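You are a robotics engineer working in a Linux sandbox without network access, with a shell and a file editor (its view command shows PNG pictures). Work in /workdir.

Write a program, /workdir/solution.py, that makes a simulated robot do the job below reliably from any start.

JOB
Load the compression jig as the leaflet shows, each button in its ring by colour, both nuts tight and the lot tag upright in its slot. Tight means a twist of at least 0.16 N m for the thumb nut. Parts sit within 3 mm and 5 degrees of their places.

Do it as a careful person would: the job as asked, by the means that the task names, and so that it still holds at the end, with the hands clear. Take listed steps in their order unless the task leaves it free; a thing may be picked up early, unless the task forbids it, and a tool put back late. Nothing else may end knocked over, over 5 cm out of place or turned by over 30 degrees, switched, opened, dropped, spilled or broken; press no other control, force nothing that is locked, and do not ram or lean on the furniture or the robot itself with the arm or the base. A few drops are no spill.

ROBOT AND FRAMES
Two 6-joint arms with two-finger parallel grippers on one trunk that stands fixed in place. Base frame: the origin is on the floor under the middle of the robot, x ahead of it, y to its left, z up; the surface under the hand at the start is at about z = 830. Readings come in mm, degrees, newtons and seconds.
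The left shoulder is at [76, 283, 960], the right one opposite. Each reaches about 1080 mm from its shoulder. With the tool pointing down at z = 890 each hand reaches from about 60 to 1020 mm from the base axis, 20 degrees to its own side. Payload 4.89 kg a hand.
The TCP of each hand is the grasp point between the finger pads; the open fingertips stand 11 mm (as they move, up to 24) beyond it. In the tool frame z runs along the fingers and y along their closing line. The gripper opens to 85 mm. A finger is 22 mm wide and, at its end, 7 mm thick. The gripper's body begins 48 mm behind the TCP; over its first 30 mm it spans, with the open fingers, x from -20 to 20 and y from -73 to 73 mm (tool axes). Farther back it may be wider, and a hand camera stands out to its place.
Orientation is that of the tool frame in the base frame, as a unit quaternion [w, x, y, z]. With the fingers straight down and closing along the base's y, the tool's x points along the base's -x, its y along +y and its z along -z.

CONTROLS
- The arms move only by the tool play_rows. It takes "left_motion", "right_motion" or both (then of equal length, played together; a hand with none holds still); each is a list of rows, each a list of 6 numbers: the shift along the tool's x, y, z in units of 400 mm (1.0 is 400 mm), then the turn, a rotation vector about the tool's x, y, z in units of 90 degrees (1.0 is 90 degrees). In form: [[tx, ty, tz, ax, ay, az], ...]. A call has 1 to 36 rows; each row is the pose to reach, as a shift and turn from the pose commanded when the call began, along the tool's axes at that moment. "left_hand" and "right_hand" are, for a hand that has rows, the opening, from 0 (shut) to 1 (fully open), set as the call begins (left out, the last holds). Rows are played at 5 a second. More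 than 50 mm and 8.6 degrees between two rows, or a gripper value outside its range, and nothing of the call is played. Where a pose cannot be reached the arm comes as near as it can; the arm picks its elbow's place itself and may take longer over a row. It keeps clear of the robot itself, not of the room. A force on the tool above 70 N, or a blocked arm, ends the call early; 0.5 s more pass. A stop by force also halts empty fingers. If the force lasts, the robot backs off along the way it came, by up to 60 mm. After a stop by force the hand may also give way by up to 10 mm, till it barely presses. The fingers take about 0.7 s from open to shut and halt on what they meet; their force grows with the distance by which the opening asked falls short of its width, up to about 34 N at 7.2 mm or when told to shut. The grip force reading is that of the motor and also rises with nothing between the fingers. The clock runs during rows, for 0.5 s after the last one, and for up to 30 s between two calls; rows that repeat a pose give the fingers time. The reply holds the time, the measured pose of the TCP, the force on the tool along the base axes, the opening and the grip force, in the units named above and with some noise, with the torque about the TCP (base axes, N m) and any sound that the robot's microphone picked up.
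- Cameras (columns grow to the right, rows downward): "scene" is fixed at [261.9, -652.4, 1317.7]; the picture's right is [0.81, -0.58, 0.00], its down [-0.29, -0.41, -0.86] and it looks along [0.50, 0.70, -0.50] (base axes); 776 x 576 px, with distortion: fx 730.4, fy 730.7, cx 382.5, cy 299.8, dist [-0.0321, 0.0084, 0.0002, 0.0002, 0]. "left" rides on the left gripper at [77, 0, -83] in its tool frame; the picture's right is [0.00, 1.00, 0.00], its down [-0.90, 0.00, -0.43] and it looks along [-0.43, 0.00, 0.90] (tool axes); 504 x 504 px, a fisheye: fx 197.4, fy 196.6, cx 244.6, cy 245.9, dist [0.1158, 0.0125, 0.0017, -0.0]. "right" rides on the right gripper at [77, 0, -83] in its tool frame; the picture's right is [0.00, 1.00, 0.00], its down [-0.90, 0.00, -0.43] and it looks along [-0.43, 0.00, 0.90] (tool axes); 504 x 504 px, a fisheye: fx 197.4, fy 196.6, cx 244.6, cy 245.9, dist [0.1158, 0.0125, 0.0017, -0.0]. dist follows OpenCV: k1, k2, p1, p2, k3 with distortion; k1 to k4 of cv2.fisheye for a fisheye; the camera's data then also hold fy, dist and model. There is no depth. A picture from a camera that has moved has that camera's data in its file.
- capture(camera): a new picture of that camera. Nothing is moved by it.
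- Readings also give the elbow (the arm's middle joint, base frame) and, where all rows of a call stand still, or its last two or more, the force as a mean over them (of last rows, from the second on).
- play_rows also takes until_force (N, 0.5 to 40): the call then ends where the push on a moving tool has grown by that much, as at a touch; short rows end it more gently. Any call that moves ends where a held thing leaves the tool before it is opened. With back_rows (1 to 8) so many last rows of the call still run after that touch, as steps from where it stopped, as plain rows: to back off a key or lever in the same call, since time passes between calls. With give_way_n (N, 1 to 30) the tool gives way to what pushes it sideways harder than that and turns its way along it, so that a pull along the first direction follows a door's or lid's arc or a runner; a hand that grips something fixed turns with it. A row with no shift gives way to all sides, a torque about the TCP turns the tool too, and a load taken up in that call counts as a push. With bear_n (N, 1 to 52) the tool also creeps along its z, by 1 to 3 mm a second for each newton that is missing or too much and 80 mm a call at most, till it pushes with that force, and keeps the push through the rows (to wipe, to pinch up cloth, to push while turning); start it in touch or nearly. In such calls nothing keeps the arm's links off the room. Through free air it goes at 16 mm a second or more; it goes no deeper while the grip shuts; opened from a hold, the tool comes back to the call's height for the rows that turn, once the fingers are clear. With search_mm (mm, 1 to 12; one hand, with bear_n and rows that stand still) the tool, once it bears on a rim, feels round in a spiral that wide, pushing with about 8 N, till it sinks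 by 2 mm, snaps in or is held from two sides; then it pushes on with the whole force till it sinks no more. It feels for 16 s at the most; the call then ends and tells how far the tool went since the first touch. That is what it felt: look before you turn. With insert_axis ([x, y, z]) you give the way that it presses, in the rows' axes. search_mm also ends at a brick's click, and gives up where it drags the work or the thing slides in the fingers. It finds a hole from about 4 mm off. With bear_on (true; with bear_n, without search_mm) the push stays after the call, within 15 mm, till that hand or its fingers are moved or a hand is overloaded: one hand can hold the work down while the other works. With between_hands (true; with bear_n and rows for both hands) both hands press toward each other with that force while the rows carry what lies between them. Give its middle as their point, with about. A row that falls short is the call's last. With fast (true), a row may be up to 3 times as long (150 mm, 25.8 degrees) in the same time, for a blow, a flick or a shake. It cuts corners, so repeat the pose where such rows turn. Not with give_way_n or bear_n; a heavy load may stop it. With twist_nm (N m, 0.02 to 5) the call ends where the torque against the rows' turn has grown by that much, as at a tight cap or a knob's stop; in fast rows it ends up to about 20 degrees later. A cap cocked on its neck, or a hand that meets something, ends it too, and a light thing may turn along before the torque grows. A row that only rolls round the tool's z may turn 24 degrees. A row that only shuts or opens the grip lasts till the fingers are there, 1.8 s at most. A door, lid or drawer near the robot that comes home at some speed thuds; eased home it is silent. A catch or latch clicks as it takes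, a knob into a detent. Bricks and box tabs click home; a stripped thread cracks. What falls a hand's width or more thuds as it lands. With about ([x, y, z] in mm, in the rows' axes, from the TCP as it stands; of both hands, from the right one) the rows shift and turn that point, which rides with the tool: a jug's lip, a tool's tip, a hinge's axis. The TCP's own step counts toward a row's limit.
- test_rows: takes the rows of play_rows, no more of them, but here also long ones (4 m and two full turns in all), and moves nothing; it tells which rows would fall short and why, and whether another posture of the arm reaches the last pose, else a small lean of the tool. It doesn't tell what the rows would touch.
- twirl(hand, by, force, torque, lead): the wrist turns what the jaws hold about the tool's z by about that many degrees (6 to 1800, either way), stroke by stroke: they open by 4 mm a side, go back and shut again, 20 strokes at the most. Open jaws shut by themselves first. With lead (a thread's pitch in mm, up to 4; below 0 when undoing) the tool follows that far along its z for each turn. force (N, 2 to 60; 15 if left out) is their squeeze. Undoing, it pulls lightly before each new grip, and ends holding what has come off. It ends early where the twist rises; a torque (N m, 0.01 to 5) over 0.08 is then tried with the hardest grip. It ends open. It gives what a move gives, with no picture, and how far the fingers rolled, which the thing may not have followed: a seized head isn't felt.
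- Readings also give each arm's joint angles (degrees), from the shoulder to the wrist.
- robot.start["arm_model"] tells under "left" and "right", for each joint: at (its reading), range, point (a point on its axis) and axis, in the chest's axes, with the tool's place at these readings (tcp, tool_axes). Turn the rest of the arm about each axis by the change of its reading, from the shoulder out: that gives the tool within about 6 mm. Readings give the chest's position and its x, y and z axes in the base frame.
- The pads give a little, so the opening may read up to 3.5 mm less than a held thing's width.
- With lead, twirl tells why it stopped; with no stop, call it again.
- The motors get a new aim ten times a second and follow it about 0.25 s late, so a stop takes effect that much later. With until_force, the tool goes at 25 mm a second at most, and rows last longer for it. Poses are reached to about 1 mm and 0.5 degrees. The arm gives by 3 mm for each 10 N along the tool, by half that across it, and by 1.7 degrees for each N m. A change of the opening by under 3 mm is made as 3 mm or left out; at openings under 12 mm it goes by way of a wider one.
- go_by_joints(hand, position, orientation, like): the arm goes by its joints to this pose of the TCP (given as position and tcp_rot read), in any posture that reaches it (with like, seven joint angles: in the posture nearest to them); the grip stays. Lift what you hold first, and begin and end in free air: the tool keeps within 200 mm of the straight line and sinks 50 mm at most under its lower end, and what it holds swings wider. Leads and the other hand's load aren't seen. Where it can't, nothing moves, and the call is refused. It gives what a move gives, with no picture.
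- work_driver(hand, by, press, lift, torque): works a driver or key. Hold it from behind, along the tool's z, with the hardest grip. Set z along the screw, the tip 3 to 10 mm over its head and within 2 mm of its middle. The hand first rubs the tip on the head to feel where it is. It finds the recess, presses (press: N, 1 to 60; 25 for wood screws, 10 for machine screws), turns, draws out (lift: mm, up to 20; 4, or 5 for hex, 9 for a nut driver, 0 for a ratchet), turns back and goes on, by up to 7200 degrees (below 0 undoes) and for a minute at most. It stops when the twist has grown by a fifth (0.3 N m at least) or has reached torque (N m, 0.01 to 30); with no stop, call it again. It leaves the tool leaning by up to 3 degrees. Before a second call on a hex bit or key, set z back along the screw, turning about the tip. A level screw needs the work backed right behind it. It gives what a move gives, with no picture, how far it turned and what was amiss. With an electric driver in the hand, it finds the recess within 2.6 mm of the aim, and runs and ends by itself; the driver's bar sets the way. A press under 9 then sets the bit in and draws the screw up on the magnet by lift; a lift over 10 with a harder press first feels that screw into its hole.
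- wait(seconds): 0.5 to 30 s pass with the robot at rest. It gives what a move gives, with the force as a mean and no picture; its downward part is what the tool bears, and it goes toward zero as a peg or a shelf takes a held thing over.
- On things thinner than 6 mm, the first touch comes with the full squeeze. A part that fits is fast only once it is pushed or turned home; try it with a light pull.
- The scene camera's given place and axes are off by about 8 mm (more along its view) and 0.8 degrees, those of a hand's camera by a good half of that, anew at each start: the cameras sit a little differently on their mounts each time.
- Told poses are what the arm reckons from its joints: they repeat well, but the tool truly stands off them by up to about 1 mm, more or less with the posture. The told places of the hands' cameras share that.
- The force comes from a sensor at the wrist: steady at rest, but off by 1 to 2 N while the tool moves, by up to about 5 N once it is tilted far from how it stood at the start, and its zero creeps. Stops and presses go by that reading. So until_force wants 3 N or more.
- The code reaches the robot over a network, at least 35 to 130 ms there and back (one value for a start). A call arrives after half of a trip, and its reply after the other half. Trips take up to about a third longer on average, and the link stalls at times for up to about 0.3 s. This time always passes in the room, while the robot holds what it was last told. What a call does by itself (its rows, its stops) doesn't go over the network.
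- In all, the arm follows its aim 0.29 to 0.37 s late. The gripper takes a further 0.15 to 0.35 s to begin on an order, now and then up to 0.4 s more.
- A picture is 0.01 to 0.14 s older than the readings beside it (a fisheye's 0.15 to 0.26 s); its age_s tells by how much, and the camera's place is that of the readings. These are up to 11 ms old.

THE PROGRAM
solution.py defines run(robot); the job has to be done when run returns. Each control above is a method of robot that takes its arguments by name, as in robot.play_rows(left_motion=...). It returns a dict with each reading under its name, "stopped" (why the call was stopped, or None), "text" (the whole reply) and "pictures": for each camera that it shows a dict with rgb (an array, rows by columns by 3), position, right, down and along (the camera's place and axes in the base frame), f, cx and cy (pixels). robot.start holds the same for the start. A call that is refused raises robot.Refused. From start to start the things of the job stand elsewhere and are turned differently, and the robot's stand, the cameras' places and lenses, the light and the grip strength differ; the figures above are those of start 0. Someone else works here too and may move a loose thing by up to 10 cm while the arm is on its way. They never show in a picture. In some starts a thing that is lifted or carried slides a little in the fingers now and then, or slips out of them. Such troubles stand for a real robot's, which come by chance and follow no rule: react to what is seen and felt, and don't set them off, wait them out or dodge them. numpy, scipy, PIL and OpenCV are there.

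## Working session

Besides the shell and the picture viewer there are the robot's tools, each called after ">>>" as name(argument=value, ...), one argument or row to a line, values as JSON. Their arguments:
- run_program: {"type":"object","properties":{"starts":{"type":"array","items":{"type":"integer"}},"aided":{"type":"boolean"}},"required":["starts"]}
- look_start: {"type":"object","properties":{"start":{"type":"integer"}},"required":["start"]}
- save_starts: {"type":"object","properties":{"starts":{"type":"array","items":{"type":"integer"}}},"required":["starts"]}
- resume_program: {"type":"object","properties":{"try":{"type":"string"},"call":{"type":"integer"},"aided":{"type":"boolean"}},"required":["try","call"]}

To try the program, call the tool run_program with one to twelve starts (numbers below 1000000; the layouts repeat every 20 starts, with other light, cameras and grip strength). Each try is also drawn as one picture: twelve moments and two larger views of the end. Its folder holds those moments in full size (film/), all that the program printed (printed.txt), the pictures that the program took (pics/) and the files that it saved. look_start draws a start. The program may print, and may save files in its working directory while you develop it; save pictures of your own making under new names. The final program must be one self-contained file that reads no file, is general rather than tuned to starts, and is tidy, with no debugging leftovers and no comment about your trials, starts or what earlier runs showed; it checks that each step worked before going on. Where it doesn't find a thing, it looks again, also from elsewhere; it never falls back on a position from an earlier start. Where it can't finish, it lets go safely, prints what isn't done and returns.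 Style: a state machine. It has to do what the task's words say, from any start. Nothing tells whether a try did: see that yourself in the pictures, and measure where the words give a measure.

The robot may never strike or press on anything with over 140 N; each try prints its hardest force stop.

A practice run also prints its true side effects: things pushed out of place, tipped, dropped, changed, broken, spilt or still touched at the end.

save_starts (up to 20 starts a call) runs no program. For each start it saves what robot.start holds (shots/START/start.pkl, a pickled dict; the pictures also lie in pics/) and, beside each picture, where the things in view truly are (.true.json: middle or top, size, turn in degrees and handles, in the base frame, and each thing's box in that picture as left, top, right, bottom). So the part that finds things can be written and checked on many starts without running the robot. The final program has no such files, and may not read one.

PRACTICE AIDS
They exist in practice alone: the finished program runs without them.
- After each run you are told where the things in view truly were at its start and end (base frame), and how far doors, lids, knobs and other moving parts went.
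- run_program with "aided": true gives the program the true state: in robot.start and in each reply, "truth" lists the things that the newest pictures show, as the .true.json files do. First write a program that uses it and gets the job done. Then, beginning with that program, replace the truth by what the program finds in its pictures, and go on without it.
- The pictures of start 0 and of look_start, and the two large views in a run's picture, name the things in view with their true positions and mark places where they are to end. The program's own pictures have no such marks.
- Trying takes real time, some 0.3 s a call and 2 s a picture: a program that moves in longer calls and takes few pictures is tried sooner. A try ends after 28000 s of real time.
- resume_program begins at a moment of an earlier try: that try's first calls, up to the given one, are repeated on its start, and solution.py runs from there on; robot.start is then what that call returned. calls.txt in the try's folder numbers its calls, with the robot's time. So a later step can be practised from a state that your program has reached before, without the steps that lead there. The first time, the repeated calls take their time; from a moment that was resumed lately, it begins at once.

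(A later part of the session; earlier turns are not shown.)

```bash
cd /workdir; cat dev/src/h_job.py
```

```text
# ----------------------------------------------------------------- the job

class State(Enum):
    SURVEY = auto()
    NEXT = auto()
    FIND = auto()
    SEARCH = auto()
    PICK = auto()
    SET_ASIDE = auto()
    HAND_OVER = auto()
    CARRY = auto()
    FIT = auto()
    TIGHTEN = auto()
    UNSCREW = auto()
    CHECK = auto()
    RECOVER = auto()
    FINISH = auto()
    DONE = auto()


# How often one step may enter a state before the job is given up.
PATIENCE = {State.SURVEY: 3, State.FIND: 40, State.SEARCH: 6, State.PICK: 12, State.CARRY: 14,
            State.UNSCREW: 3, State.RECOVER: 14}


class Job:
    """The state machine; each state is the method of its name and gives the next state."""

    def __init__(self, robot):
        self.robot = robot
        self.hands = [Hand(robot, "left"), Hand(robot, "right")]
        self.hand = self.hands[0]
        self.bench = Bench()
        self.steps = leaflet()
        self.visits = Counter()
        self.step = None
        self.part = None      # the sighting of the part in work
        self.views = []       # the close views of that part
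        self.blocked = []     # grasps that have failed on it
        self.held = None      # its pose in the tool's frame, while it is held
        self.lost_at = None   # where a part was last known to be

    def run(self):
        state = State.SURVEY
        while state is not State.DONE:
            self.visits[self.step, state] += 1
            if self.visits[self.step, state] > PATIENCE.get(state, np.inf):
                print(f"{self.step or 'survey'}: giving up at {state.name}")
                state = State.FINISH
            try:
                state = getattr(self, state.name.lower())()
            except (Setback, self.robot.Refused) as setback:
                print(f"{self.step or 'survey'}: {setback}")
                state = State.RECOVER

    # The states.

    def survey(self):
        """Look over the bench, calibrate both cameras and take stock."""
        bench = self.bench
        bench.views, ringed = [], []
        for hand in self.hands:
            views, seen = self.sweep(self.use(hand), 50 * (self.visits[None, State.SURVEY] - 1))
            bench.views += views
            ringed += seen
        ringed = sorted(distinct(ringed, 40), key=lambda part: (part.kind is PLATEN, part.middle[0]))
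        for hand in reversed(self.hands):
            for part in ringed:
                wanted = not hand.eye.calibrated or part.kind is JIG and bench.jig is None
                if wanted and hand.reaches(Pose.downward(*part.middle[:2], POST_TOP + 40)):
                    self.calibrate_on(self.use(hand), part)
            if not hand.eye.calibrated:
                raise Setback(f"the {hand.name} camera could not be calibrated")
        if bench.jig is None:
            raise Setback("the jig was not found")
        self.take_stock(bench.views)
        bench.measure()
        return State.NEXT

    def next(self):
        to_do = [step for step in self.steps if step not in self.bench.done]
        if not to_do:
            return State.FINISH
        self.step = to_do[0]
        self.bench.deck = self.step.floor
        self.blocked = []
        return State.FIND

    def find(self):
        """Take a close look at the most promising sighting of the part that is needed."""
        bench = self.bench
        plans = [(part, self.plan(part, self.hands)) for part in bench.stock if self.needed(part)]
        plans = [(part, plan) for part, plan in plans if plan]
        if not plans:
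            return State.SEARCH
        guess, plan = max(plans, key=lambda entry: entry[0].score + 0.2 * entry[1].direct + bench.astray(entry[0]))
        plain = guess.score > 0.45 and guess.level
        self.views = self.use(plan.hand).look_around(guess.middle, (-50, 50) if plain else (-90, -30, 30, 90))
        bench.forget(guess.middle)
        self.part = self.identify(self.views, guess)
        if self.part is None or self.part.score < 0.21:
            if guess.score > 0.3:
                self.lost_at = guess.middle
            return State.FIND
        bench.note([self.part])
        ready = self.part in bench.stock and self.needed(self.part) and self.plan(self.part, [self.hand])
        return State.PICK if ready else State.FIND

    def search(self):
        """Look again for what is missing: first where it was lost, then everywhere."""
        views = []
        if self.lost_at is not None:
            hand = self.use(self.nearest_hands(self.lost_at)[0])
            x, y = min(self.lost_at[0], self.bench.back - 40), self.lost_at[1]
            self.lost_at = None
            for dx, dy, yaw in ((-60, -10, 90), (40, -10, 90), (40, 0, 0), (40, 10, -90), (-60, 10, -90)):
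                views.append(hand.look_from((x + dx, y + dy), LOOKOUT - 30, yaw))
        else:
            for hand in self.hands:
                views += self.sweep(self.use(hand), 55 * self.visits[self.step, State.SEARCH] % 160 - 40)[0]
        self.bench.tumbled = True
        self.take_stock(views)
        return State.NEXT

    def pick(self):
        """Come down over the part and take it."""
        hand, part = self.hand, self.part
        grasp = self.plan(part, [hand]).grasp
        hand.travel(grasp.at_height(OVERHEAD), grasp_opening(part.kind), settle=1)
        self.blocked.append(grasp)
        hand.feel(grasp, settle=2)
        if np.linalg.norm(hand.pose.p - grasp.p) > 2.8:
            raise Setback("something is in the way of the fingers")
        self.bench.forget(part.middle)
        self.held = in_tool(hand.pose, part)
        self.held.p[1] = 0.0
        if part.kind is FALLEN_TAG:
            hand.pinch()
        else:
            hand.grip(0)
        hand.rise(self.carrying_height())
        if hand.empty:
            raise Setback("the fingers are empty")
        self.blocked = []
        if not (part.level and hand.holds(part.kind) and self.direct(hand, part, self.held)):
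            return State.SET_ASIDE
        return State.HAND_OVER if part.kind is FALLEN_TAG or part.upturned else State.CARRY

    def set_aside(self):
        """Put the held part down, to be taken afresh: flat, and where both hands can get it."""
        hand, kind = self.hand, self.part.kind
        spot = self.part.pose if kind in (PLATEN, TAG) else self.resting_place(kind)
        if kind.round:
            lean = wrap(np.degrees(np.arctan2(self.held.R[0, 2], -self.held.R[2, 2])), 180)
            most = 35 if abs(lean) > 55 else 25
            tool = Pose.downward(0, 0, 0) @ Pose(R=turn((0, np.clip(lean, -most, most), 0)))
            goal = tool.shifted(spot.p - UP * kind.rim / 2 - (tool @ self.held).apply((0, 0, -kind.rim / 2)))
        else:
            ways = (spot,) if kind is FALLEN_TAG else (spot, spot @ HALF_TURN)
            goal = min((way @ self.held.inverse() for way in ways),
                       key=lambda pose: abs(wrap(pose.yaw - hand.pose.yaw)))
        hand.travel(goal.at_height(self.carrying_height()), settle=0)
        if not hand.feel(goal.shifted(-8 * UP)):
            raise Setback("the part has not touched down")
        self.let_go()
        self.bench.note([Sighting(kind, spot, 1, self.part.colour)])
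        return State.FIND

    def hand_over(self):
        """Pass a fallen tag or an upturned nut to the other hand, which takes it by its top."""
        giver, taker, kind = self.hand, self.partner(self.hand), self.step.kind
        spot = self.resting_place(kind)
        meeting = np.array([max(self.bench.front + 60, 520), 0, BENCH + 190])
        lean = (90 if kind is NUT else 45) * taker.side
        top = self.held.apply((FALLEN_TAG.length / 2, 0, -1)) if kind is TAG else self.held.p
        offer = Pose(meeting, turn((lean, 0, 0))) @ Pose.downward(0, 0, 0, 90 * taker.side) @ Pose(-top)
        take = Pose(meeting, turn((-lean, 0, 0))) @ plain_hold(kind).inverse()
        back = Pose((0, 0, -70))
        giver.travel(Pose.downward(*offer.p, 90 * taker.side), settle=0)
        giver.move(offer, settle=3)
        taker.travel(Pose.downward(*(take @ back).p), grasp_opening(kind), settle=0)
        taker.move(take @ back, settle=3)
        taker.feel(take.shifted(giver.pose.apply(top) - meeting), settle=2)
        taker.grip(0)
        if taker.holds(kind):
            self.hand, self.part, self.held = taker, Sighting(kind, spot, 1), plain_hold(kind)
        self.partner(self.hand).grip(55)
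        for hand in (taker, giver):
            hand.move(hand.pose @ back, settle=0)
        self.use(self.hand)
        return State.CARRY if self.hand is taker and self.seating(taker, self.held) else State.SET_ASIDE

    def carry(self):
        """Bring the part over its seat, and see how it is held and where the jig is."""
        hand, kind = self.hand, self.part.kind
        hand.travel(self.seating(hand, self.held).at_height(self.carrying_height()))
        view = hand.look()
        if kind is not TAG:
            seen = locate_held(view, kind, self.held)
            self.held = in_tool(view.tool, seen, level=seen.pose.tilt < 12)
            if seen.pose.tilt >= 12:
                return State.SET_ASIDE
        view.cover(view.tool @ self.held, kind)
        if not self.track_jig([view]):
            self.relocate_jig()
        return State.FIT if hand.holds(kind) and self.seating(hand, self.held) else State.SET_ASIDE

    def fit(self):
        """Lower the part into its seat; where it meets a rim, let it find its way in."""
        hand, step = self.hand, self.step
        goal = self.seating(hand, self.held)
        entry = {BUTTON: step.floor, TAG: SLOT_TOP}.get(step.kind, POST_TOP) - step.floor
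        home = NUT_TRAVEL if step.kind is NUT else 0.0
        hand.move(goal.at_height(self.carrying_height()))
        hand.feel(goal.shifted(-9 * UP))
        for options in ({"give_way_n": 3}, {"search_mm": 4}, {"give_way_n": 3}):
            if step.kind is not BUTTON and home + 1.5 < hand.pose.p[2] - goal.p[2] < entry + 10:
                hand.press(8, **options)
                hand.feel(hand.pose.at_height(goal.p[2] - 9))
        short, aside = hand.pose.p[2] - goal.p[2] - home, gap(hand.pose.p, goal.p)
        if abs(short) > 7 or aside > 5:
            raise Setback(f"the part stops {short:.0f} mm over its seat and {aside:.0f} mm beside it")
        if step.kind is NUT:
            if not hand.catch_thread():
                raise Setback("the nut has not caught its thread")
            self.held = None
            return State.TIGHTEN
        felt = step.kind is SPACER and hand.holds(SPACER)  # it gets down here only with the post in its bore
        self.let_go()
        if felt:
            self.bench.complete(step)
        return State.NEXT if felt else State.CHECK

    def tighten(self):
        """Run the nut down its post until it takes the full twist."""
        hand = self.hand
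        post = hand.pose.p
        for _ in range(5):
            if hand.twirl(720) or hand.empty:
                hand.rise(OVERHEAD)
                return State.CHECK
            hand.move(Pose.downward(*post[:2], hand.pose.p[2]))
        print(f"{self.step}: it does not come tight")
        self.part.pose = (self.bench.jig @ self.step.seat).shifted(NUT_TRAVEL / 2 * UP)
        return State.UNSCREW

    def unscrew(self):
        """Take a nut that has not gone on properly off its post again."""
        hand = self.hand
        grasp = grasp_pose(self.part, 0)
        hand.travel(grasp.at_height(OVERHEAD), grasp_opening(NUT))
        hand.feel(grasp)
        self.held = in_tool(hand.pose, self.part, level=True)
        for _ in range(5):
            hand.twirl(-720)
            if hand.opening < NUT.width + 2:
                return State.RECOVER
            hand.move(grasp.at_height(hand.pose.p[2]))
        self.held = None
        print(f"{self.step}: it does not come off")
        return State.FINISH

    def check(self):
        """See that the part sits where it belongs, and that the buttons beside it still do."""
        bench, step = self.bench, self.step
        bench.complete(step)
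        row = [other for other in bench.done if other.kind is step.kind is BUTTON and other.floor == step.floor]
        yaws = wrap(bench.jig.yaw, 180) + np.array([-25, 25]) if step.kind is TAG else (-40, 40)
        views = self.hand.look_around(bench.jig.p if row else (bench.jig @ step.seat).p, yaws)
        self.track_jig(views)
        following = State.NEXT
        for other in row or [step]:
            seat = bench.jig @ other.seat
            seen = locate_seated(views, other.kind, seat)
            there = seen.score > (0.19 if other.kind is SPACER else 0.25)
            if there:
                right = gap(seen.pose.p, seat.p) < 2.2 and seen.pose.p[2] < seat.p[2] + 3.5 and seen.pose.tilt < 4
            else:
                right = other.colour and button_colour(views, Sighting(BUTTON, seat, 0)) == other.colour
            if right:
                continue
            print(f"{other}: it does not sit right")
            bench.done.remove(other)
            if not there:
                self.lost_at, following = seat.p, State.SEARCH
            elif other.kind is NUT:
                self.part, following = seen, State.UNSCREW
            else:
                bench.note([Sighting(other.kind, seen.pose, 1, other.colour)])
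        return following

    def recover(self):
        """Get the hand clear, with or without its part, and look for a part that has got away."""
        hand = self.hand
        if self.step is None:
            hand.rise(LOOKOUT)
            return State.SURVEY
        if self.held is None:
            hand.rise(OVERHEAD)
            return State.FIND
        hand.grip(0)
        if hand.empty:
            self.held, self.lost_at = None, hand.pose.p
            hand.rise(OVERHEAD)
            over_seat = gap(self.lost_at, (self.bench.jig @ self.step.seat).p) < 10
            return State.CHECK if over_seat and self.step.kind is not NUT else State.SEARCH
        self.use(hand).rise(self.carrying_height())
        upright = self.part.kind is self.step.kind and self.part.level and not self.part.upturned
        again = self.visits[self.step, State.RECOVER] % 2 and upright and self.seating(hand, self.held)
        return State.CARRY if again else State.SET_ASIDE

    def finish(self):
        """Put down what is still held, get the hands clear and tell what is left undone."""
        actions = [self.set_aside] if self.held is not None else []
        for action in actions + [hand.park for hand in self.hands]:
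            try:
                action()
            except (Setback, self.robot.Refused) as setback:
                print(f"While clearing away: {setback}")
        for step in self.steps:
            if step not in self.bench.done:
                print(f"Not done: {step}")
        return State.DONE

    # Looking.

    def sweep(self, hand, offset):
        """Views over this hand's half of the bench, and the jig and platens in them."""
        views, ringed = [], []
        rows, places = [500, 690], [470, 310, 150, -10]
        for x in rows:
            for y in places:
                views.append(hand.look_from((x, hand.side * (y + offset)), LOOKOUT, -90 * hand.side))
                ringed += ringed_parts(views[-1])
            places.reverse()
            farthest = max((part.middle[0] for part in ringed), default=0)
            if len(rows) == 2 and x == rows[-1] and farthest > x + 70:
                rows.append(farthest - 10)
        return views, ringed

    def calibrate_on(self, hand, part):
        x, y, _ = part.middle
        views = [hand.look_from((x + dx, y + dy), OVERHEAD + dz, yaw) for dx, dy, dz, yaw in (
            (0, 0, 0, -85), (0, 0, 0, 0), (0, 0, 0, 85), (-40, 40, 40, 30), (-40, -40, -20, -30))]
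        top = BASE_TOP if part.kind is JIG else TRAY + 16
        pose = calibrate(views, part.kind, Pose.level(x, y, top, part.pose.yaw))
        if pose and part.kind is JIG:
            self.bench.jig = face_slot(views, pose)

    def take_stock(self, views):
        bench = self.bench
        ringed = distinct([part for view in views for part in ringed_parts(view)], 40)
        bench.note(part for part in ringed if part.kind is PLATEN and gap(part.middle, bench.jig.p) > 10)
        bench.note(loose_parts(views, bench.rests))

    def identify(self, views, guess):
        """What these views show at the place of an earlier sighting."""
        if guess.kind is PLATEN:
            pose = align(views, PLATEN.outline, guess.pose, (LOOSE, LOOSE, 10, 3, 3, LOOSE), (5, 3, 2, 1.5))
            score = min(support([view], PLATEN.outline, pose) for view in views)
            return Sighting(PLATEN, pose, score) if score > 0.5 else None
        if guess.kind.round:
            return identify_round(views, guess.middle, self.bench.rests, within=12)
        return identify_tag(views, guess.middle, self.bench.rests, guess.kind)

    def track_jig(self, views):
        """Whether the jig still stands where it did; several views also follow its creep."""
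        bench = self.bench
        for view in views:
            if self.step.floor > BASE_TOP or self.step.kind is TAG:
                view.cover(bench.jig.at_height(max(self.step.floor, POST_TOP - 12)), PLATEN)
        there = support(views, LOADED_JIG.outline, bench.jig, within=1.5) > 0.62
        if there and len(views) > 1:
            bench.jig = align(views, LOADED_JIG.outline, bench.jig, (0.3, 0.3, 0.01, 0.01, 0.01, 0.2), (2, 1.5))
        for view in views:
            view.covers.clear()
        return there

    def relocate_jig(self):
        """Find the jig again, within a hand's width of where it was."""
        jig = self.bench.jig
        views = [self.hand.look_from(jig.p, LOOKOUT, yaw, opening=None) for yaw in (-60, 60)]
        poses = [jig @ Pose.level(x, y, 0, yaw) for x, y, _ in level_grid((0, 0), 100, 100, 0, 20).reshape(-1, 3)
                 for yaw in range(-30, 31, 4)]
        found = locate(views, LOADED_JIG, poses, 10)
        if found.score < 0.3:
            raise Setback("the jig is not to be seen")
        self.bench.jig = found.pose.at_height(BASE_TOP)

    # Planning and handling.

    def partner(self, hand):
        return self.hands[1 - self.hands.index(hand)]

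    def use(self, hand):
        """Work with this hand, the other one being out of its way."""
        self.partner(hand).park()
        self.hand = hand
        return hand

    def nearest_hands(self, point):
        return sorted(self.hands, key=lambda hand: gap(hand.shoulder, point))

    def needed(self, part):
        """Whether it is the step's part, or stands so steeply that it has to be laid flat to tell."""
        steep = part.pose.tilt > 50 and part.score > 0.21
        return steep or (part.kind.name, part.colour) == (self.step.kind.name, self.step.colour)

    def carrying_height(self):
        """The TCP's height at which the held part clears the jig."""
        return POST_TOP + 16 + self.part.kind.height + self.held.p[2]

    def seating(self, hand, held):
        """The tool's pose that has a part held like this in its seat, if the hand gets there."""
        seat = self.bench.jig @ self.step.seat
        seats = [Pose(seat.p)] if self.step.kind is NUT else [seat, seat @ HALF_TURN]
        poses = [seat @ held.inverse() for seat in seats]
        lift = (POST_TOP + 16 - self.step.floor) * UP
        poses = [pose for pose in poses if abs(pose.yaw) < YAW_LIMIT and hand.reaches(pose.shifted(lift))]
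        return min(poses, key=lambda pose: abs(pose.yaw), default=None)

    def direct(self, hand, part, held):
        """Whether a part that is held like this gets to its seat without being put down."""
        if part.kind is FALLEN_TAG:
            return held.R[0, 0] < 0 and self.seating(self.partner(hand), plain_hold(TAG)) is not None
        return part.upturned or self.seating(hand, held) is not None

    def plan(self, part, hands):
        """How one of these hands can take a part, if possible in a direct way."""
        options = [grasp for grasp in grasps(part, self.views, self.bench.tall_things())
                   if not any(gap(grasp.p, failed.p) < 2 and abs(wrap(grasp.yaw - failed.yaw, 180)) < 12
                              for failed in self.blocked)]
        hands = [hand for hand in self.nearest_hands(part.middle) if hand in hands]
        able = [(hand, grasp) for grasp in options for hand in hands if hand.reaches(grasp.shifted(30 * UP))]
        for hand, grasp in able:
            if self.direct(hand, part, in_tool(grasp, part, level=True)):
                return Plan(hand, grasp, True)
        return Plan(*able[0], False) if able else None

    def resting_place(self, kind):
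        """A clear spot for a part near the hand, if possible in reach of the other hand too."""
        spots = self.bench.clear_spots(kind, self.hand.pose.p)
        for hands in (self.hands, [self.hand]):
            for spot in spots:
                if all(hand.spare_reach(Pose.downward(*spot.p[:2], OVERHEAD)) > 30 for hand in hands):
                    return spot
        raise Setback("there is no room to lay the part down")

    def let_go(self):
        hand = self.hand
        hand.grip(self.part.kind.width + 11)
        self.held = None
        hand.rise(OVERHEAD)


def run(robot):
    Job(robot).run()
```

```bash
cd /workdir; cat dev/src/a_geometry.py dev/src/b_models.py dev/src/c_vision.py
```

```text
"""Load the compression jig as its leaflet shows.

The program is a state machine (see Job). It surveys the bench with the hand
cameras, calibrates them on the engraved rings, and then takes each step of the
leaflet through FIND, PICK, CARRY, FIT and CHECK. Lengths are in mm and angles
in degrees, in the robot's base frame unless said otherwise.
"""
import functools
import itertools
from collections import Counter
from dataclasses import dataclass, field
from enum import Enum, auto

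import cv2
import numpy as np
from scipy.spatial.transform import Rotation

# Heights of the surfaces.
BENCH = 830.0
TRAY = BENCH + 8.0
BASE_TOP = BENCH + 18.0
SLOT_TOP = BENCH + 30.0
POST_TOP = BENCH + 71.0

# The jig, in its own frame: x along the rings, the slot at the (-x, -y) corner.
RING_PITCH = 36.0
RING_RADIUS = 15.85
POST_X = 66.0
SLOT_XY = (-62.0, -46.0)
THREAD_PITCH = 1.25
NUT_TRAVEL = 8.5  # from where a nut rests on its post down to the platen
NUT_TORQUE = 0.28  # N m; tight is 0.16 or more

FINGER_WIDTH = 22.0
YAW_LIMIT = 115.0
STEEP = 75.0  # a round part that tilts more than this stands on its edge

UP = np.array([0.0, 0.0, 1.0])


# ---------------------------------------------------------------- geometry

def unit(v):
    return v / (np.linalg.norm(v, axis=-1, keepdims=True) + 1e-12)


def turn(vector):
    """Rotation matrix of a rotation vector in degrees."""
    return Rotation.from_rotvec(np.asarray(vector, float), degrees=True).as_matrix()


def wrap(angle, period=360.0):
    return (angle + period / 2) % period - period / 2


def heading(angle):
    return np.array([np.cos(np.radians(angle)), np.sin(np.radians(angle)), 0.0])


def gap(a, b):
    """Distance of two points as seen from above."""
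    return float(np.hypot(a[0] - b[0], a[1] - b[1]))


class Pose:
    """A rigid frame: rotation R and origin p."""

    def __init__(self, p=(0, 0, 0), R=np.eye(3)):
        self.p = np.array(p, float)
        self.R = np.array(R, float)

    @staticmethod
    def level(x, y, z, yaw=0.0):
        return Pose((x, y, z), turn(UP * yaw))

    @staticmethod
    def downward(x, y, z, yaw=0.0):
        """The tool pointing down; at yaw 0 its camera is on the robot's side."""
        return Pose((x, y, z), turn(UP * yaw) @ np.diag([-1.0, 1.0, -1.0]))

    def __matmul__(self, other):
        return Pose(self.R @ other.p + self.p, self.R @ other.R)

    def inverse(self):
        return Pose(-self.R.T @ self.p, self.R.T)

    def apply(self, points):
        return np.asarray(points, float) @ self.R.T + self.p

    def local(self, points):
        return (np.asarray(points, float) - self.p) @ self.R

    def shifted(self, by):
        return Pose(self.p + by, self.R)

    def at_height(self, z):
        return Pose((self.p[0], self.p[1], z), self.R)

    def nudged(self, twist):
        """Shifted by twist[:3] and turned about its own origin by twist[3:]."""
        return Pose(self.p + twist[:3], turn(twist[3:]) @ self.R)

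    def twist_to(self, other):
        rotation = Rotation.from_matrix(other.R @ self.R.T)
        return np.r_[other.p - self.p, rotation.as_rotvec(degrees=True)]

    @property
    def yaw(self):
        return float(np.degrees(np.arctan2(-self.R[0, 1], self.R[1, 1])))

    @property
    def tilt(self):
        """The angle of the z axis from the vertical, up or down."""
        return float(np.degrees(np.arccos(min(1.0, abs(self.R[2, 2])))))


HALF_TURN = Pose.level(0, 0, 0, 180)


# ------------------------------------------------------------- part models

class Outline:
    """Points on a part's edges, in a frame at the middle of its top.

    facing holds two directions for each point: it shows to a camera on either
    side, or to any if both are zero. Line points lie on a thin dark line, all
    others on a step of colour.
    """

    def __init__(self, points, tangents, line=False, weight=1.0, facing=0.0):
        self.points = np.asarray(points, float)
        self.tangents = np.broadcast_to(tangents, self.points.shape)
        self.facing = np.broadcast_to(facing, (len(self.points), 2, 3))
        self.line = np.broadcast_to(line, len(self.points))
        self.weight = np.broadcast_to(weight, len(self.points))

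    def __add__(self, other):
        names = ("points", "tangents", "line", "weight", "facing")
        return Outline(*(np.concatenate([getattr(self, n), getattr(other, n)]) for n in names))


def circle(radius, count, x=0.0, z=0.0, side=False, end=0, **style):
    """A circle that shows from its side, from its upper (1) or lower (-1) end, or always."""
    angles = (np.arange(count) + 0.5) * 2 * np.pi / count
    outward = np.c_[np.cos(angles), np.sin(angles), np.zeros(count)]
    facing = np.stack(np.broadcast_arrays(outward * side, UP * end), 1)
    return Outline(radius * outward + (x, 0, z), np.cross(UP, outward), facing=facing, **style)


def polyline(corners, spacing, **style):
    points, tangents = [], []
    corners = np.asarray(corners, float)
    for a, b in zip(corners[:-1], corners[1:]):
        count = max(1, round(np.linalg.norm(b - a) / spacing))
        points.append(a + (np.arange(count)[:, None] + 0.5) / count * (b - a))
        tangents.append(np.tile(unit(b - a), (count, 1)))
    return Outline(np.concatenate(points), np.concatenate(tangents), **style)


def rectangle(half_x, half_y, spacing, middle=(0, 0, 0), **style):
    signs = np.array([(-1, -1, 0), (1, -1, 0), (1, 1, 0), (-1, 1, 0), (-1, -1, 0)])
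    return polyline(signs * (half_x, half_y, 0) + middle, spacing, **style)


@dataclass(frozen=True)
class Kind:
    """A kind of part. The fingers close on its width, down to a depth under its top.

    The rim is how far down from the top it has that width. A round part has a
    second outline for when it stands on its edge, with its y level.
    """
    name: str
    length: float
    width: float
    height: float
    rim: float
    depth: float = 0.0
    bore: float = 0.0
    outline: Outline = field(default=None, compare=False)
    on_edge: Outline = field(default=None, compare=False)

    @property
    def round(self):
        return self.length == self.width

    def outline_in(self, pose):
        return self.on_edge if self.round and pose.tilt > STEEP else self.outline


def wheel(radius, top, bottom):
    """The two rims of a cylinder that lies on its side, and its flanks as seen from above."""
    flanks = [polyline([(0, y, top), (0, y, bottom)], 1.5) for y in (-radius, radius)]
    return (circle(radius, 40, z=top, side=True, end=1) + circle(radius, 40, z=bottom, side=True, end=-1)
            + flanks[0] + flanks[1])


def round_kind(name, diameter, height, rim, depth, bevel, bore=0.0, hub=0.0):
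    outline = (circle(diameter / 2 - bevel, 40, side=True, end=1)
               + circle(diameter / 2 - 0.3, 40, z=0.3 - rim, side=True, end=-1, weight=0.4))
    if bore:
        outline += circle(bore / 2, 24, end=1) + circle(bore / 2, 24, z=-height, end=-1)
    if hub:
        outline += circle(hub / 2, 24, z=-height, end=-1, weight=0.4)
    return Kind(name, diameter, diameter, height, rim, depth, bore, outline,
                wheel(diameter / 2 - 0.2, -0.2, 0.2 - rim))


def tag_edges(side):
    """The tag's contour as seen from one side of it."""
    top = polyline([(-17, -side, 0), (17, -side, 0)], 1.5, facing=(0, 5 * side, 0.5))
    ends = [polyline([(x, 0, -2), (x, 0, -26)], 2, facing=(0, side, 0)) for x in (-18.4, 18.4)]
    return top + ends[0] + ends[1]


RINGS = (circle(RING_RADIUS, 40, x=-RING_PITCH, line=True) + circle(RING_RADIUS, 40, line=True)
         + circle(RING_RADIUS, 40, x=RING_PITCH, line=True))
BASE_EDGE = rectangle(89.2, 54.3, 5, weight=0.25)
SLOT_EDGE = rectangle(18.8, 3.2, 3, (*SLOT_XY, SLOT_TOP - BASE_TOP), weight=0.25)
PLATEN_EDGE = (rectangle(79.5, 24.6, 5, weight=0.25)
               + circle(5.0, 16, x=-POST_X, weight=0.5) + circle(5.0, 16, x=POST_X, weight=0.5))

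JIG = Kind("jig", 180, 110, 18, rim=18, outline=RINGS + BASE_EDGE)
LOADED_JIG = Kind("jig", 180, 110, 18, rim=18, outline=BASE_EDGE + SLOT_EDGE)
PLATEN = Kind("platen", 160, 50, 8, rim=8, depth=15, outline=RINGS + PLATEN_EDGE)
SPACER = round_kind("spacer", 20, 9.4, rim=9.4, depth=8, bevel=0.3, bore=9.3)
BUTTON = round_kind("button", 29, 12.5, rim=12.5, depth=11, bevel=0.25)
NUT = round_kind("thumb nut", 30, 16, rim=10.5, depth=11.5, bevel=0.8, bore=8.1, hub=14)
TAG = Kind("lot tag", 36, 2, 42, rim=15, depth=15, outline=tag_edges(1) + tag_edges(-1))
FALLEN_TAG = Kind("lot tag", 42, 36, 2, rim=2, depth=2, outline=rectangle(21, 18, 2))  # x toward its top


@dataclass(eq=False)
class Step:
    """A step of the leaflet: a part, and its seat's place and floor on the jig."""
    kind: Kind
    x: float
    y: float
    floor: float
    colour: str = None

    @property
    def seat(self):
        return Pose.level(self.x, self.y, self.floor + self.kind.height - BASE_TOP)

    def __str__(self):
        name = f"{self.colour} {self.kind.name}" if self.colour else self.kind.name
        return f"{name} at {self.x:+.0f} mm, {self.floor - BASE_TOP:.0f} mm over the base"


def leaflet():
    """The steps in their order; the colours run from the slot's end."""
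    steps, floor = [], BASE_TOP
    for colours in (("pink", "white", "blue"), ("red", "yellow", "green")):
        steps += [Step(SPACER, x, 0, floor) for x in (-POST_X, POST_X)]
        steps += [Step(BUTTON, RING_PITCH * (i - 1), 0, floor, colour) for i, colour in enumerate(colours)]
        steps.append(Step(PLATEN, 0, 0, floor + BUTTON.height))
        floor += BUTTON.height + PLATEN.height
    steps += [Step(NUT, x, 0, floor) for x in (-POST_X, POST_X)]
    return steps + [Step(TAG, *SLOT_XY, BASE_TOP)]


# ---------------------------------------------------------------- pictures

def finger_reach(opening):
    """How far the fingertips stand beyond the TCP at this opening."""
    return float(np.interp(opening, (0, 8, 20, 27, 36, 45, 60, 85),
                           (23.6, 24.0, 23.9, 23.5, 22.7, 21.4, 18.4, 10.5)))


def told_camera(picture):
    axes = np.array([picture["right"], picture["down"], picture["along"]], float).T
    return Pose(picture["position"], Rotation.from_matrix(axes).as_matrix())


def sample(image, pixels, mode=cv2.INTER_LINEAR):
    """The image's values at pixels, an array of shape (rows, columns, 2)."""
    return cv2.remap(image, pixels.astype(np.float32), None, mode, borderMode=cv2.BORDER_REPLICATE)


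def edge_field(image, softness):
    """Edge directions as doubled angles, of length near 1 on any clear edge."""
    smooth = cv2.GaussianBlur(image, (0, 0), 0.7)
    gx = cv2.Sobel(smooth, cv2.CV_32F, 1, 0) / 8
    gy = cv2.Sobel(smooth, cv2.CV_32F, 0, 1) / 8
    doubled = np.dstack([(gx * gx - gy * gy).mean(2), 2 * (gx * gy).mean(2)])
    size = np.linalg.norm(doubled, axis=2, keepdims=True) + 1e-6
    return doubled / size * np.sqrt(size) / (np.sqrt(size) + softness)


class Eye:
    """A hand camera: where it is told to sit on the tool, and where it does."""

    def __init__(self, tool, picture):
        self.told_mount = tool.inverse() @ told_camera(picture)
        self.mount = self.told_mount
        self.calibrated = False


class View:
    """One picture of a hand camera."""

    def __init__(self, eye, picture, position, opening):
        self.eye = eye
        self.opening = opening
        self.tool = Pose(position, told_camera(picture).R @ eye.told_mount.R.T)
        self.image = np.asarray(picture["rgb"], np.float32)
        self.focal = np.array([picture["f"], picture["fy"]], float)
        self.centre = np.array([picture["cx"], picture["cy"]], float)
        self.lens = np.r_[np.asarray(picture["dist"], float)[::-1], 1.0]
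        self.covers = []

    def edges(self):
        return edge_field(self.image, 4.0)

    def roughness(self):
        """Near 1 along edges, near 0 on plain surfaces and on their soft highlights."""
        band = abs(cv2.GaussianBlur(self.image, (0, 0), 1.2) - cv2.GaussianBlur(self.image, (0, 0), 2.5)).max(2)
        return cv2.dilate(band ** 2 / (band ** 2 + 5.0 ** 2), np.ones((3, 3), np.uint8))

    @property
    def camera(self):
        return self.tool @ self.eye.mount

    def project(self, points):
        q = self.camera.local(points)
        radius = np.hypot(q[..., 0], q[..., 1]) + 1e-9
        angle = np.arctan2(radius, q[..., 2])
        scale = angle * np.polyval(self.lens, angle ** 2) / radius
        return q[..., :2] * scale[..., None] * self.focal + self.centre

    def cover(self, pose, kind):
        """Note a part whose top hides what lies under it."""
        self.covers.append((pose, kind.length / 2 + 3, kind.width / 2 + 3))

    def shows(self, points):
        """Which points are in the picture, clear of the gripper and the covers."""
        points = np.asarray(points, float)
        seen = unit(self.camera.local(points))[..., 2] > np.cos(np.radians(63))
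        eye = self.eye.mount.p
        ray = self.tool.local(points) - eye
        run = np.maximum(-ray[..., 0], 1e-6)
        front = eye + ray * np.minimum((eye[0] - 13) / run, 1)[..., None]
        back = eye + ray * np.minimum((eye[0] + 12) / run, 1)[..., None]
        free = (front[..., 0] > 13.01) | (front[..., 2] > finger_reach(self.opening) + 2)
        between = (np.maximum(abs(front[..., 1]), abs(back[..., 1])) < self.opening / 2 - 0.5)
        seen &= free | (between & (front[..., 2] > -22))
        for pose, half_x, half_y in self.covers:
            eye, q = pose.local(self.camera.p), pose.local(points)
            hit = eye + (q - eye) * (eye[2] / (eye[2] - q[..., 2]))[..., None]
            seen &= (q[..., 2] > -1) | (abs(hit[..., 0]) > half_x) | (abs(hit[..., 1]) > half_y)
        return seen

    def colours(self, points):
        return sample(self.image, self.project(points)[None])[0]

    def plan(self, grid):
        """The picture as seen from straight above, on a grid of level points."""
        return sample(self.image, self.project(grid), cv2.INTER_CUBIC)

    def draw(self, outline, pose):
        """The outline's visible points: their indices, pixels and normals."""
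        points = pose.apply(outline.points)
        facing = ((outline.facing @ pose.R.T) * unit(self.camera.p - points)[:, None]).sum(2).max(1)
        index = np.flatnonzero(self.shows(points) & (facing >= 0.2 * outline.facing.any((1, 2))))
        pixels = self.project(points[index])
        along = unit(self.project(points[index] + 0.1 * outline.tangents[index] @ pose.R.T) - pixels)
        return index, pixels, np.c_[along[:, 1], -along[:, 0]]

    def match(self, outline, pose, shifts):
        """How well the outline lies on edges, for each of these shifts of its pose.

        All directions of edge count alike, so that a straight line is no match for a thin oval.
        """
        index, pixels, normals = self.draw(outline, pose)
        if len(index) < 12:
            return np.zeros(len(shifts))
        moved = self.project(pose.p + shifts) - self.project(pose.p)
        field = sample(self.edges, moved[:, None] + pixels)
        doubled = np.c_[normals[:, 0] ** 2 - normals[:, 1] ** 2, 2 * normals[:, 0] * normals[:, 1]]
        weight = outline.weight[index]
        weight = weight / ((normals @ normals.T) ** 8 @ weight + 0.05 * weight.sum())
        return np.einsum("spk,pk->s", field, doubled * weight[:, None]) / weight.sum()

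    def trace(self, outline, pose, reach):
        """Find the edge within reach pixels of each visible point of the outline."""
        index, pixels, normals = self.draw(outline, pose)
        if not len(index):
            return Marks(self, index, pixels, normals, np.zeros(0))
        offsets = np.arange(-reach - 1.75, reach + 1.76, 0.25)
        across = pixels[:, None] + offsets[None, :, None] * normals[:, None]
        aside = 0.7 * np.c_[-normals[:, 1], normals[:, 0]][:, None]
        profile = sum(sample(self.image, across + k * aside, cv2.INTER_CUBIC) for k in (-1, 0, 1)) / 3
        grey = profile.mean(2)
        before, after = grey[:, :-12], grey[:, 12:]
        dip = (before + after) / 2 - grey[:, 6:-6] - 0.3 * abs(before - after)
        step = np.sqrt(((profile[:, 9:-3] - profile[:, 3:-9]) ** 2).mean(2))
        response = np.where(outline.line[index, None], dip, step)
        offsets = offsets[6:-6]
        peak = (response[:, 1:-1] >= response[:, :-2]) & (response[:, 1:-1] >= response[:, 2:])
        nearness = 1 / (1 + (offsets[1:-1] / reach) ** 2)
        best = (response[:, 1:-1] * peak * nearness).argmax(1)
        rows = np.arange(len(index))
        a, b, c = (response[rows, best + k] for k in range(3))
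        offset = offsets[best + 1] + 0.25 * np.clip((a - c) / (2 * (a - 2 * b + c) - 1e-9), -1, 1)
        strength = np.where(peak[rows, best] & (b > 4), b / (abs(b) + 10), 0.0)
        return Marks(self, index, pixels + offset[:, None] * normals, normals, strength)


@dataclass
class Marks:
    """Where one view shows the edges of an outline."""
    view: View
    index: np.ndarray
    pixels: np.ndarray
    normals: np.ndarray
    strength: np.ndarray

    def misses(self, points):
        return ((self.view.project(points) - self.pixels) * self.normals).sum(1)


LOOSE = 50.0
LEVEL_PLAY = np.array([LOOSE, LOOSE, 0.01, 0.01, 0.01, LOOSE])
EDGE_NOISE = 0.4


def align(views, outline, pose, play, reaches=(3, 2, 1.5, 1.5), prior=None, eye=None):
    """Move the pose until the outline lies on the edges in all views.

    play is how far each of its six freedoms may stray from the prior pose.
    With an eye, that camera's mount is adjusted along with it.
    """
    prior = prior or pose
    for reach in reaches:
        traced = [view.trace(outline, pose, reach) for view in views]
        for _ in range(3):
            stiffness = np.r_[1 / np.asarray(play, float) ** 2, np.full(6, 1e12)]
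            strayed = np.r_[prior.twist_to(pose), np.zeros(6)]
            if eye:
                stiffness[6:] = 1 / np.array([8, 8, 8, 0.8, 0.8, 0.8]) ** 2
                strayed[6:] = eye.told_mount.twist_to(eye.mount)
            matrix, pull = np.diag(stiffness), -stiffness * strayed
            for marks in traced:
                points = pose.apply(outline.points[marks.index])
                miss = marks.misses(points)
                slope = np.stack([marks.misses(points + 0.01 * e) - miss for e in np.eye(3)], 1) / 0.01
                spin = np.radians(np.cross(points - pose.p, slope))
                swing = np.radians(np.cross(points - marks.view.camera.p, slope))
                axes = marks.view.tool.R
                jacobian = np.hstack([slope, spin, -slope @ axes, -swing @ axes])
                weight = marks.strength * outline.weight[marks.index] / EDGE_NOISE ** 2
                weight = weight / (1 + (miss / (0.3 * reach)) ** 2)
                matrix += jacobian.T @ (jacobian * weight[:, None])
                pull -= jacobian.T @ (miss * weight)
            change = np.linalg.solve(matrix, pull)
            pose = pose.nudged(change[:6])
            if eye:
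                eye.mount = eye.mount.nudged(change[6:])
    return pose


def support(views, outline, pose, within=0.8):
    """The share of the outline's visible points that lie on an edge."""
    found = visible = 0.0
    for view in views:
        marks = view.trace(outline, pose, 2)
        close = abs(marks.misses(pose.apply(outline.points[marks.index]))) < within
        found += outline.weight[marks.index] @ (close & (marks.strength > 0))
        visible += outline.weight[marks.index].sum()
    return found / max(visible, 0.15 * outline.weight.sum() * len(views), 1e-9)


def level_grid(middle, half_x, half_y, z, spacing=1.0):
    """Points on a level plane; x grows along the columns, y along the rows."""
    x, y = np.meshgrid(middle[0] + np.arange(-half_x, half_x + 0.01, spacing),
                       middle[1] + np.arange(-half_y, half_y + 0.01, spacing))
    return np.dstack([x, y, np.full_like(x, z)])


def peaks(response, least, apart):
    """Rows and columns of the local maxima, the highest first."""
    top = cv2.dilate(response, np.ones((2 * apart + 1, 2 * apart + 1), np.uint8))
    places = np.argwhere((response >= top) & (response > least))
    return places[np.argsort(-response[places[:, 0], places[:, 1]])]


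def annulus(radius, blur):
    """A ring-shaped kernel of sum 1, and the angle of each of its cells."""
    y, x = np.mgrid[-20:21, -20:21]
    ring = np.exp(-0.5 * ((np.hypot(x, y) - radius) / blur) ** 2)
    return (ring / ring.sum()).astype(np.float32), np.arctan2(y, x).astype(np.float32)
```

```bash
cd /workdir; cat dev/src/d_find.py dev/src/e_round.py
```

```text
# ---------------------------------------------------------- finding things

@dataclass(eq=False)
class Sighting:
    """A part as it was seen, and how well its outline fitted. Only a button has a colour."""
    kind: Kind
    pose: Pose
    score: float
    colour: str = None

    @property
    def middle(self):
        """The middle of what the fingers close on."""
        return self.pose.apply((0, 0, -self.kind.rim / 2))

    @property
    def level(self):
        return self.pose.tilt < 10

    @property
    def on_edge(self):
        return self.pose.tilt > STEEP

    @property
    def upturned(self):
        return self.level and self.pose.R[2, 2] < 0

    def overlaps(self, point, margin=0.0):
        x, y, _ = self.pose.local((*point[:2], self.pose.p[2]))
        return abs(x) < self.kind.length / 2 + margin and abs(y) < self.kind.width / 2 + margin


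def distinct(sightings, apart):
    """The best of the sightings at each place."""
    ranked = sorted(sightings, key=lambda sighting: -sighting.score)
    return [a for i, a in enumerate(ranked) if all(gap(a.middle, b.middle) > apart for b in ranked[:i])]


def ring_rows(view, near=None):
    """Level poses at the middle of each row of three engraved rings, the clearest first."""
    kernel = annulus(RING_RADIUS, 0.9)[0] - annulus(RING_RADIUS - 4, 1.5)[0]
    rows = []
    for z in BASE_TOP + np.array([3, -8, 14, 25]):
        grid = level_grid(view.camera.p, 260, 300, z) if near is None else level_grid(near, 95, 95, z)
        grey = view.plan(grid).mean(2)
        dip = cv2.GaussianBlur(grey, (0, 0), 2.5) - cv2.GaussianBlur(grey, (0, 0), 0.8)
        dip = np.tanh(dip / 3) * view.shows(grid)
        response = cv2.filter2D(dip.astype(np.float32), -1, kernel)
        places = tuple(peaks(response, 0.22, 8)[:40].T)
        rings, clarity = grid[places], response[places]
        for m, middle in enumerate(rings):
            around = np.flatnonzero(abs(np.linalg.norm(rings - middle, axis=1) - RING_PITCH) < 3)
            for a, b in itertools.combinations(around, 2):
                if gap((rings[a] + rings[b]) / 2, middle) < 1.6:
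                    along = rings[b] - rings[a]
                    pose = Pose.level(*rings[[a, b, m]].mean(0), np.degrees(np.arctan2(along[1], along[0])))
                    rows.append(Sighting(PLATEN, pose, clarity[[a, b, m]].min()))
    return [row.pose for row in distinct(rows, 25)]


def face_slot(views, pose):
    """The jig's pose, turned half round if that brings the slot onto the dark block."""
    block = level_grid(SLOT_XY, 18, 4, 6, 2).reshape(-1, 3)
    options = (pose, pose @ HALF_TURN)
    shade = [np.median(np.vstack([view.colours(points)[view.shows(points)] for view in views]))
             for points in (option.apply(block) for option in options)]
    return options[int(np.argmin(shade))] if min(shade) < 0.8 * max(shade) else None


def ringed_parts(view):
    """The jig and the platens that a view shows."""
    found = []
    for row in ring_rows(view):
        pose = align([view], RINGS, row, (LOOSE, LOOSE, 10, 0.01, 0.01, LOOSE), (2, 1.5))
        options = []
        for kind, edge in ((JIG, BASE_EDGE), (PLATEN, PLATEN_EDGE)):
            fitted = align([view], kind.outline, pose, (LOOSE, LOOSE, 10, 0.5, 0.5, LOOSE), (2, 1.5))
            options.append((min(support([view], edge, fitted), support([view], RINGS, fitted)), kind, fitted))
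        certainty, kind, pose = max(options, key=lambda option: option[0])
        if certainty > 0.5 and abs(pose.p[2] - BASE_TOP) < 30:
            found.append(Sighting(kind, pose, certainty))
    return found


def calibrate(views, kind, pose):
    """Fit a hand camera's mount to its views of a ringed part; gives the part's pose."""
    eye = views[0].eye
    eye.mount = eye.told_mount
    matched = []
    for view in views:
        rows = [row for row in ring_rows(view, pose.p) if gap(row.p, pose.p) < 25]
        if rows:
            row = Pose.level(*rows[0].p, pose.yaw + wrap(rows[0].yaw - pose.yaw, 180))
            matched.append((view, align([view], RINGS, row, (LOOSE, LOOSE, 10, 0.01, 0.01, LOOSE))))
    if len(matched) < 3:
        return None

    # Each view alone puts the part elsewhere; a shift of the camera explains that.
    matrix = np.vstack([np.hstack([np.eye(3)[:, :2], -view.tool.R]) for view, _ in matched])
    target = np.concatenate([seen.p - UP * pose.p[2] for _, seen in matched])
    x, y, *shift = np.linalg.lstsq(matrix, target, rcond=None)[0]
    eye.mount = eye.mount.shifted(shift)
    pose = Pose.level(x, y, pose.p[2], np.median([seen.yaw - pose.yaw for _, seen in matched]) + pose.yaw)
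    pose = align(views, RINGS, pose, LEVEL_PLAY, (3, 2), eye=eye)
    pose = align(views, kind.outline, pose, LEVEL_PLAY, (2, 1.5, 1.5), eye=eye)
    eye.calibrated = support(views, RINGS, pose, within=0.5) > 0.6
    return pose if eye.calibrated else None


def resting_height(kind, lean):
    """How high a leaning round part's middle lies over what its low edge rests on."""
    return kind.width / 2 * np.sin(np.radians(lean)) + kind.rim / 2 * np.cos(np.radians(lean))


def resting_poses(kind, near, floors, tumbled=False):
    """Ways for a part to rest over a point: flat on a floor or leaning from the lowest.

    A round one that has tumbled may also stand on its edge, and a nut may lie upside down.
    """
    def about(z, R):
        return Pose(np.array([*near[:2], z]) + R[:, 2] * kind.rim / 2, R)

    if not kind.round:
        floors = [max(min(floors), TRAY)] if kind is TAG else floors
        return [Pose.level(*near[:2], floor + kind.height, yaw) for floor in floors for yaw in range(-90, 90, 6)]
    poses = [Pose.level(*near[:2], floor + kind.height) for floor in floors]
    poses += [about(min(floors) + resting_height(kind, lean), turn(heading(direction) * lean))
              for lean in (20, 32, 44) for direction in range(0, 360, 30)]
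    if kind is NUT:
        poses += [about(floor + kind.rim / 2, turn((0, 180, 0))) for floor in floors]
    elif tumbled:
        poses += [about(floor + kind.width / 2, turn(UP * yaw) @ turn((0, 90, 0)))
                  for floor in floors for yaw in range(0, 180, 15)]
    return poses


def fit_score(view, kind, pose):
    """How well the part's outline fits, from about 0 to 1."""
    outline = kind.outline_in(pose)
    directions = view.match(outline, pose, np.zeros((1, 3)))[0]
    return float(directions * (0.5 + 0.5 * support([view], outline, pose, within=0.5)))


def refine(views, kind, guess):
    """A guessed pose fitted to the views, keeping its way of resting."""
    leaning = 1 < guess.tilt < STEEP
    swing = 8 if leaning or kind is FALLEN_TAG else 0.01
    play = (LOOSE, LOOSE, 0.2 + swing / 8, swing, swing, 0.01 if leaning else 10)
    pose = align(views, kind.outline_in(guess), guess, play, (2, 1.5, 1.5))
    scores = [fit_score(view, kind, pose) for view in views]
    score = (np.mean(scores) + min(scores)) / 2
    if leaning:
        face_on = max(unit(view.camera.p - pose.p) @ pose.R[:, 2] for view in views)
        score *= min(1, face_on / 0.6) ** 2 * (10 < pose.tilt < 60)
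    return Sighting(kind, pose, score)


def locate(views, kind, poses, within):
    """The part in the pose that fits best, from among these poses shifted a little."""
    shifts = level_grid((0, 0), within, within, 0).reshape(-1, 3)
    guesses = []
    for pose in poses:
        scores = sum(view.match(kind.outline_in(pose), pose, shifts) for view in views)
        guesses.append((scores.max(), pose.shifted(shifts[scores.argmax()])))
    guesses = [guess for _, guess in sorted(guesses, key=lambda guess: -guess[0])]
    fits = [refine(views, kind, guess) for low, high in ((0, 1), (1, STEEP), (STEEP, 91))
            for guess in [guess for guess in guesses if low <= guess.tilt < high][:3]]
    return max(fits, key=lambda fit: fit.score + 0.02 * (fit.pose.tilt < 1) + 0.07 * fit.on_edge)


def locate_seated(views, kind, seat):
    """A part in or near its seat; a nut may stand high, and a platen may lean."""
    shifts = level_grid((0, 0), 8, 8, 0).reshape(-1, 3)
    shifts = np.vstack([shifts + z * UP for z in ((0, 3, 6, 9) if kind is NUT else (0,))])
    scores = sum(view.match(kind.outline, seat, shifts) for view in views)
    swing = 3 if kind is PLATEN else 0.01
    play = (LOOSE, LOOSE, 0.3 if kind in (SPACER, BUTTON) else 2, swing, swing, 0.01 if kind.round else 3)
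    pose = align(views, kind.outline, seat.shifted(shifts[scores.argmax()]), play, (2, 1.5, 1.5))
    return Sighting(kind, pose, np.mean([fit_score(view, kind, pose) for view in views]))


def hue_and_saturation(colours):
    hsv = cv2.cvtColor(np.array(colours, np.float32, ndmin=3), cv2.COLOR_RGB2HSV)
    return hsv[..., 0].squeeze(), hsv[..., 1].squeeze()


def face_colours(views, part):
    """The colour of a round part's top face in each view."""
    points = part.pose.apply(circle((part.kind.width + part.kind.bore) / 4, 24).points)
    return [np.median(view.colours(points), axis=0) for view in views]


def most_saturated(colours):
    return max(map(hue_and_saturation, colours), key=lambda colour: colour[1])


def button_colour(views, button):
    """The name of a button's colour; glare pales its top, but not its side."""
    colours = [min(face_colours(views, button), key=np.max)]
    side = circle(BUTTON.width / 2, 36, z=-BUTTON.height / 2, side=True)
    points, outward = button.pose.apply(side.points), side.facing[:, 0] @ button.pose.R.T
    lit = np.vstack([view.colours(points)[(outward * unit(view.camera.p - points)).sum(1) > 0.28]
                     for view in views])
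    if len(lit):
        colours.append(np.median(lit, axis=0))
    hue, saturation = most_saturated(colours)
    if saturation < (0.33 if 10 < hue < 85 else 0.17):
        return "white"
    if hue < 22 or hue > 290:
        return "red" if saturation > 0.47 else "pink"
    return "yellow" if hue < 85 else "green" if hue < 165 else "blue"


def hollow(views, part):
    """Whether a view shows a dark hole well inside the part's top face."""
    inside = part.pose.apply(level_grid((0, 0), 9, 9, 0).reshape(-1, 3))
    inside = inside[np.linalg.norm(inside - part.pose.p, axis=1) < part.kind.width / 2 - 6]
    face = part.pose.apply(circle(part.kind.width / 2 - 2.5, 24).points)
    return min(view.colours(inside).sum(1).min() / np.median(view.colours(face).sum(1))
               for view in views) < 0.55


def identify_round(views, near, rests, kinds=(SPACER, BUTTON), within=9):
    """The round part near a point, if there is one; a button with a hole is a nut.

    rests gives the poses in which a kind of part may rest over a point. Of a part on its edge
    only the size shows, and that it stands clear of other things.
    """
    found = max((locate(views, kind, rests(kind, near), within) for kind in kinds),
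                key=lambda sighting: sighting.score)
    if found.on_edge:
        around = clutter(views, found.middle + circle(found.kind.width / 2 + 9, 36).points[None])
        return found if found.score > 0.2 and around.mean() < 0.33 else None
    if found.kind is BUTTON and hollow(views, found):
        found = locate(views, NUT, rests(NUT, near), within)
    if found.kind is BUTTON:
        found.colour = button_colour(views, found)
        return found if found.score > 0.35 else None
    hue, saturation = most_saturated(face_colours(views, found))
    metal = saturation > 0.3 and 25 < hue < 70 if found.kind is NUT else saturation < 0.3
    least = 0.3 if found.kind is NUT or found.level else 0.15
    return found if metal and found.score > least and hollow(views, found) else None


def tag_coloured(colours, hue_limit=26):
    hue, saturation = hue_and_saturation(colours)
    return (hue > 9) & (hue < hue_limit) & (saturation > 0.38)


def tag_share(views, pose, points, hue_limit=26):
    """How much of the tag's colour shows at these points of its frame."""
    return float(np.mean([tag_coloured(view.colours(pose.apply(points)), hue_limit) for view in views]))


def identify_tag(views, near, rests, kind):
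    """The tag near a point, standing or fallen: its outline fits, and its colour ends there."""
    tag = locate(views, kind, rests(kind, near), 15)
    plain = [(x, 0, z) for x in range(-15, 16, 3) for z in (-1, -3, -6)]
    if kind is FALLEN_TAG:
        tag.pose = max(tag.pose, tag.pose @ HALF_TURN, key=lambda pose: lettering(views, pose))
        plain = level_grid((-12, 0), 6, 15, 0, 3).reshape(-1, 3)
    around = tag_share(views, tag.pose, circle(45, 36).points, hue_limit=50)
    return tag if tag.score > 0.3 and tag_share(views, tag.pose, plain) > 0.5 and around < 0.33 else None


def lettering(views, pose):
    """How much the white lettering pales the top half of a fallen tag in this pose."""
    points = pose.apply(level_grid((10, 0), 7, 14, 0).reshape(-1, 3))
    return np.mean([1 - hue_and_saturation(view.colours(points))[1] for view in views])


def likely_places(view, z):
    """Where a view suggests a part at about this height, as (strength, kind, point)."""
    grid = level_grid(view.camera.p, 270, 270, z)
    edges = edge_field(view.plan(grid), 3.0) * view.shows(grid)[..., None].astype(np.float32)
    places = []
    for kind in (SPACER, BUTTON):
        ring, angle = annulus(kind.width / 2, 1.2)
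        response = (cv2.filter2D(edges[..., 0], -1, ring * np.cos(2 * angle))
                    + cv2.filter2D(edges[..., 1], -1, ring * np.sin(2 * angle)))
        places += [(response[r, c], kind, grid[r, c]) for r, c in peaks(response, 0.24, 10)]

    for kind, rise, size, least in ((TAG, 25, 3.5, 0.08), (FALLEN_TAG, -8, 6, 0.3)):
        coarse = grid[::2, ::2] + rise * UP
        tinted = (tag_coloured(view.plan(coarse).clip(0, 255)) & view.shows(coarse)).astype(np.float32)
        response = cv2.GaussianBlur(tinted, (0, 0), size) - cv2.GaussianBlur(tinted, (0, 0), 3 * size)
        places += [(response[r, c], kind, coarse[r, c]) for r, c in peaks(response, least, 10)]
    return places


def loose_parts(views, rests):
    """The round parts and the tag that two or more of these views agree on."""
    places = [(*place, view) for view in views for place in likely_places(view, TRAY + 5)]
    found, tried = [], []
    for _, kind, point, view in sorted(places, key=lambda place: -place[0]):
        if any(k is kind and gap(point, p) < 9 for k, p in tried):
            continue
        if not any(k is kind and v is not view and gap(point, p) < 14 for _, k, p, v in places):
            continue
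        tried.append((kind, point))
        showing = [v for v in views if v.shows(level_grid(point, 14, 14, point[2], 14)).all()]
        showing.sort(key=lambda v: gap(v.camera.p, point))
        showing = showing[:2] + [v for v in showing[2:3] if gap(v.camera.p, point) < 220]
        if len(showing) >= 2:
            found.append(identify_round(showing, point, rests, (kind,)) if kind.round
                         else identify_tag(showing, point, rests, kind))
    return distinct(filter(None, found), 14)


def clutter(views, points):
    """How rough the bench looks at the points; 1 where no view shows it."""
    total = count = 0
    for view in views:
        seen = view.shows(points) & (np.linalg.norm((points - view.camera.p)[..., :2], axis=-1) < 280)
        total = total + seen * sample(view.roughness, view.project(points))
        count = count + seen
    return np.where(count > 0, total / np.maximum(count, 1), 1.0)
```

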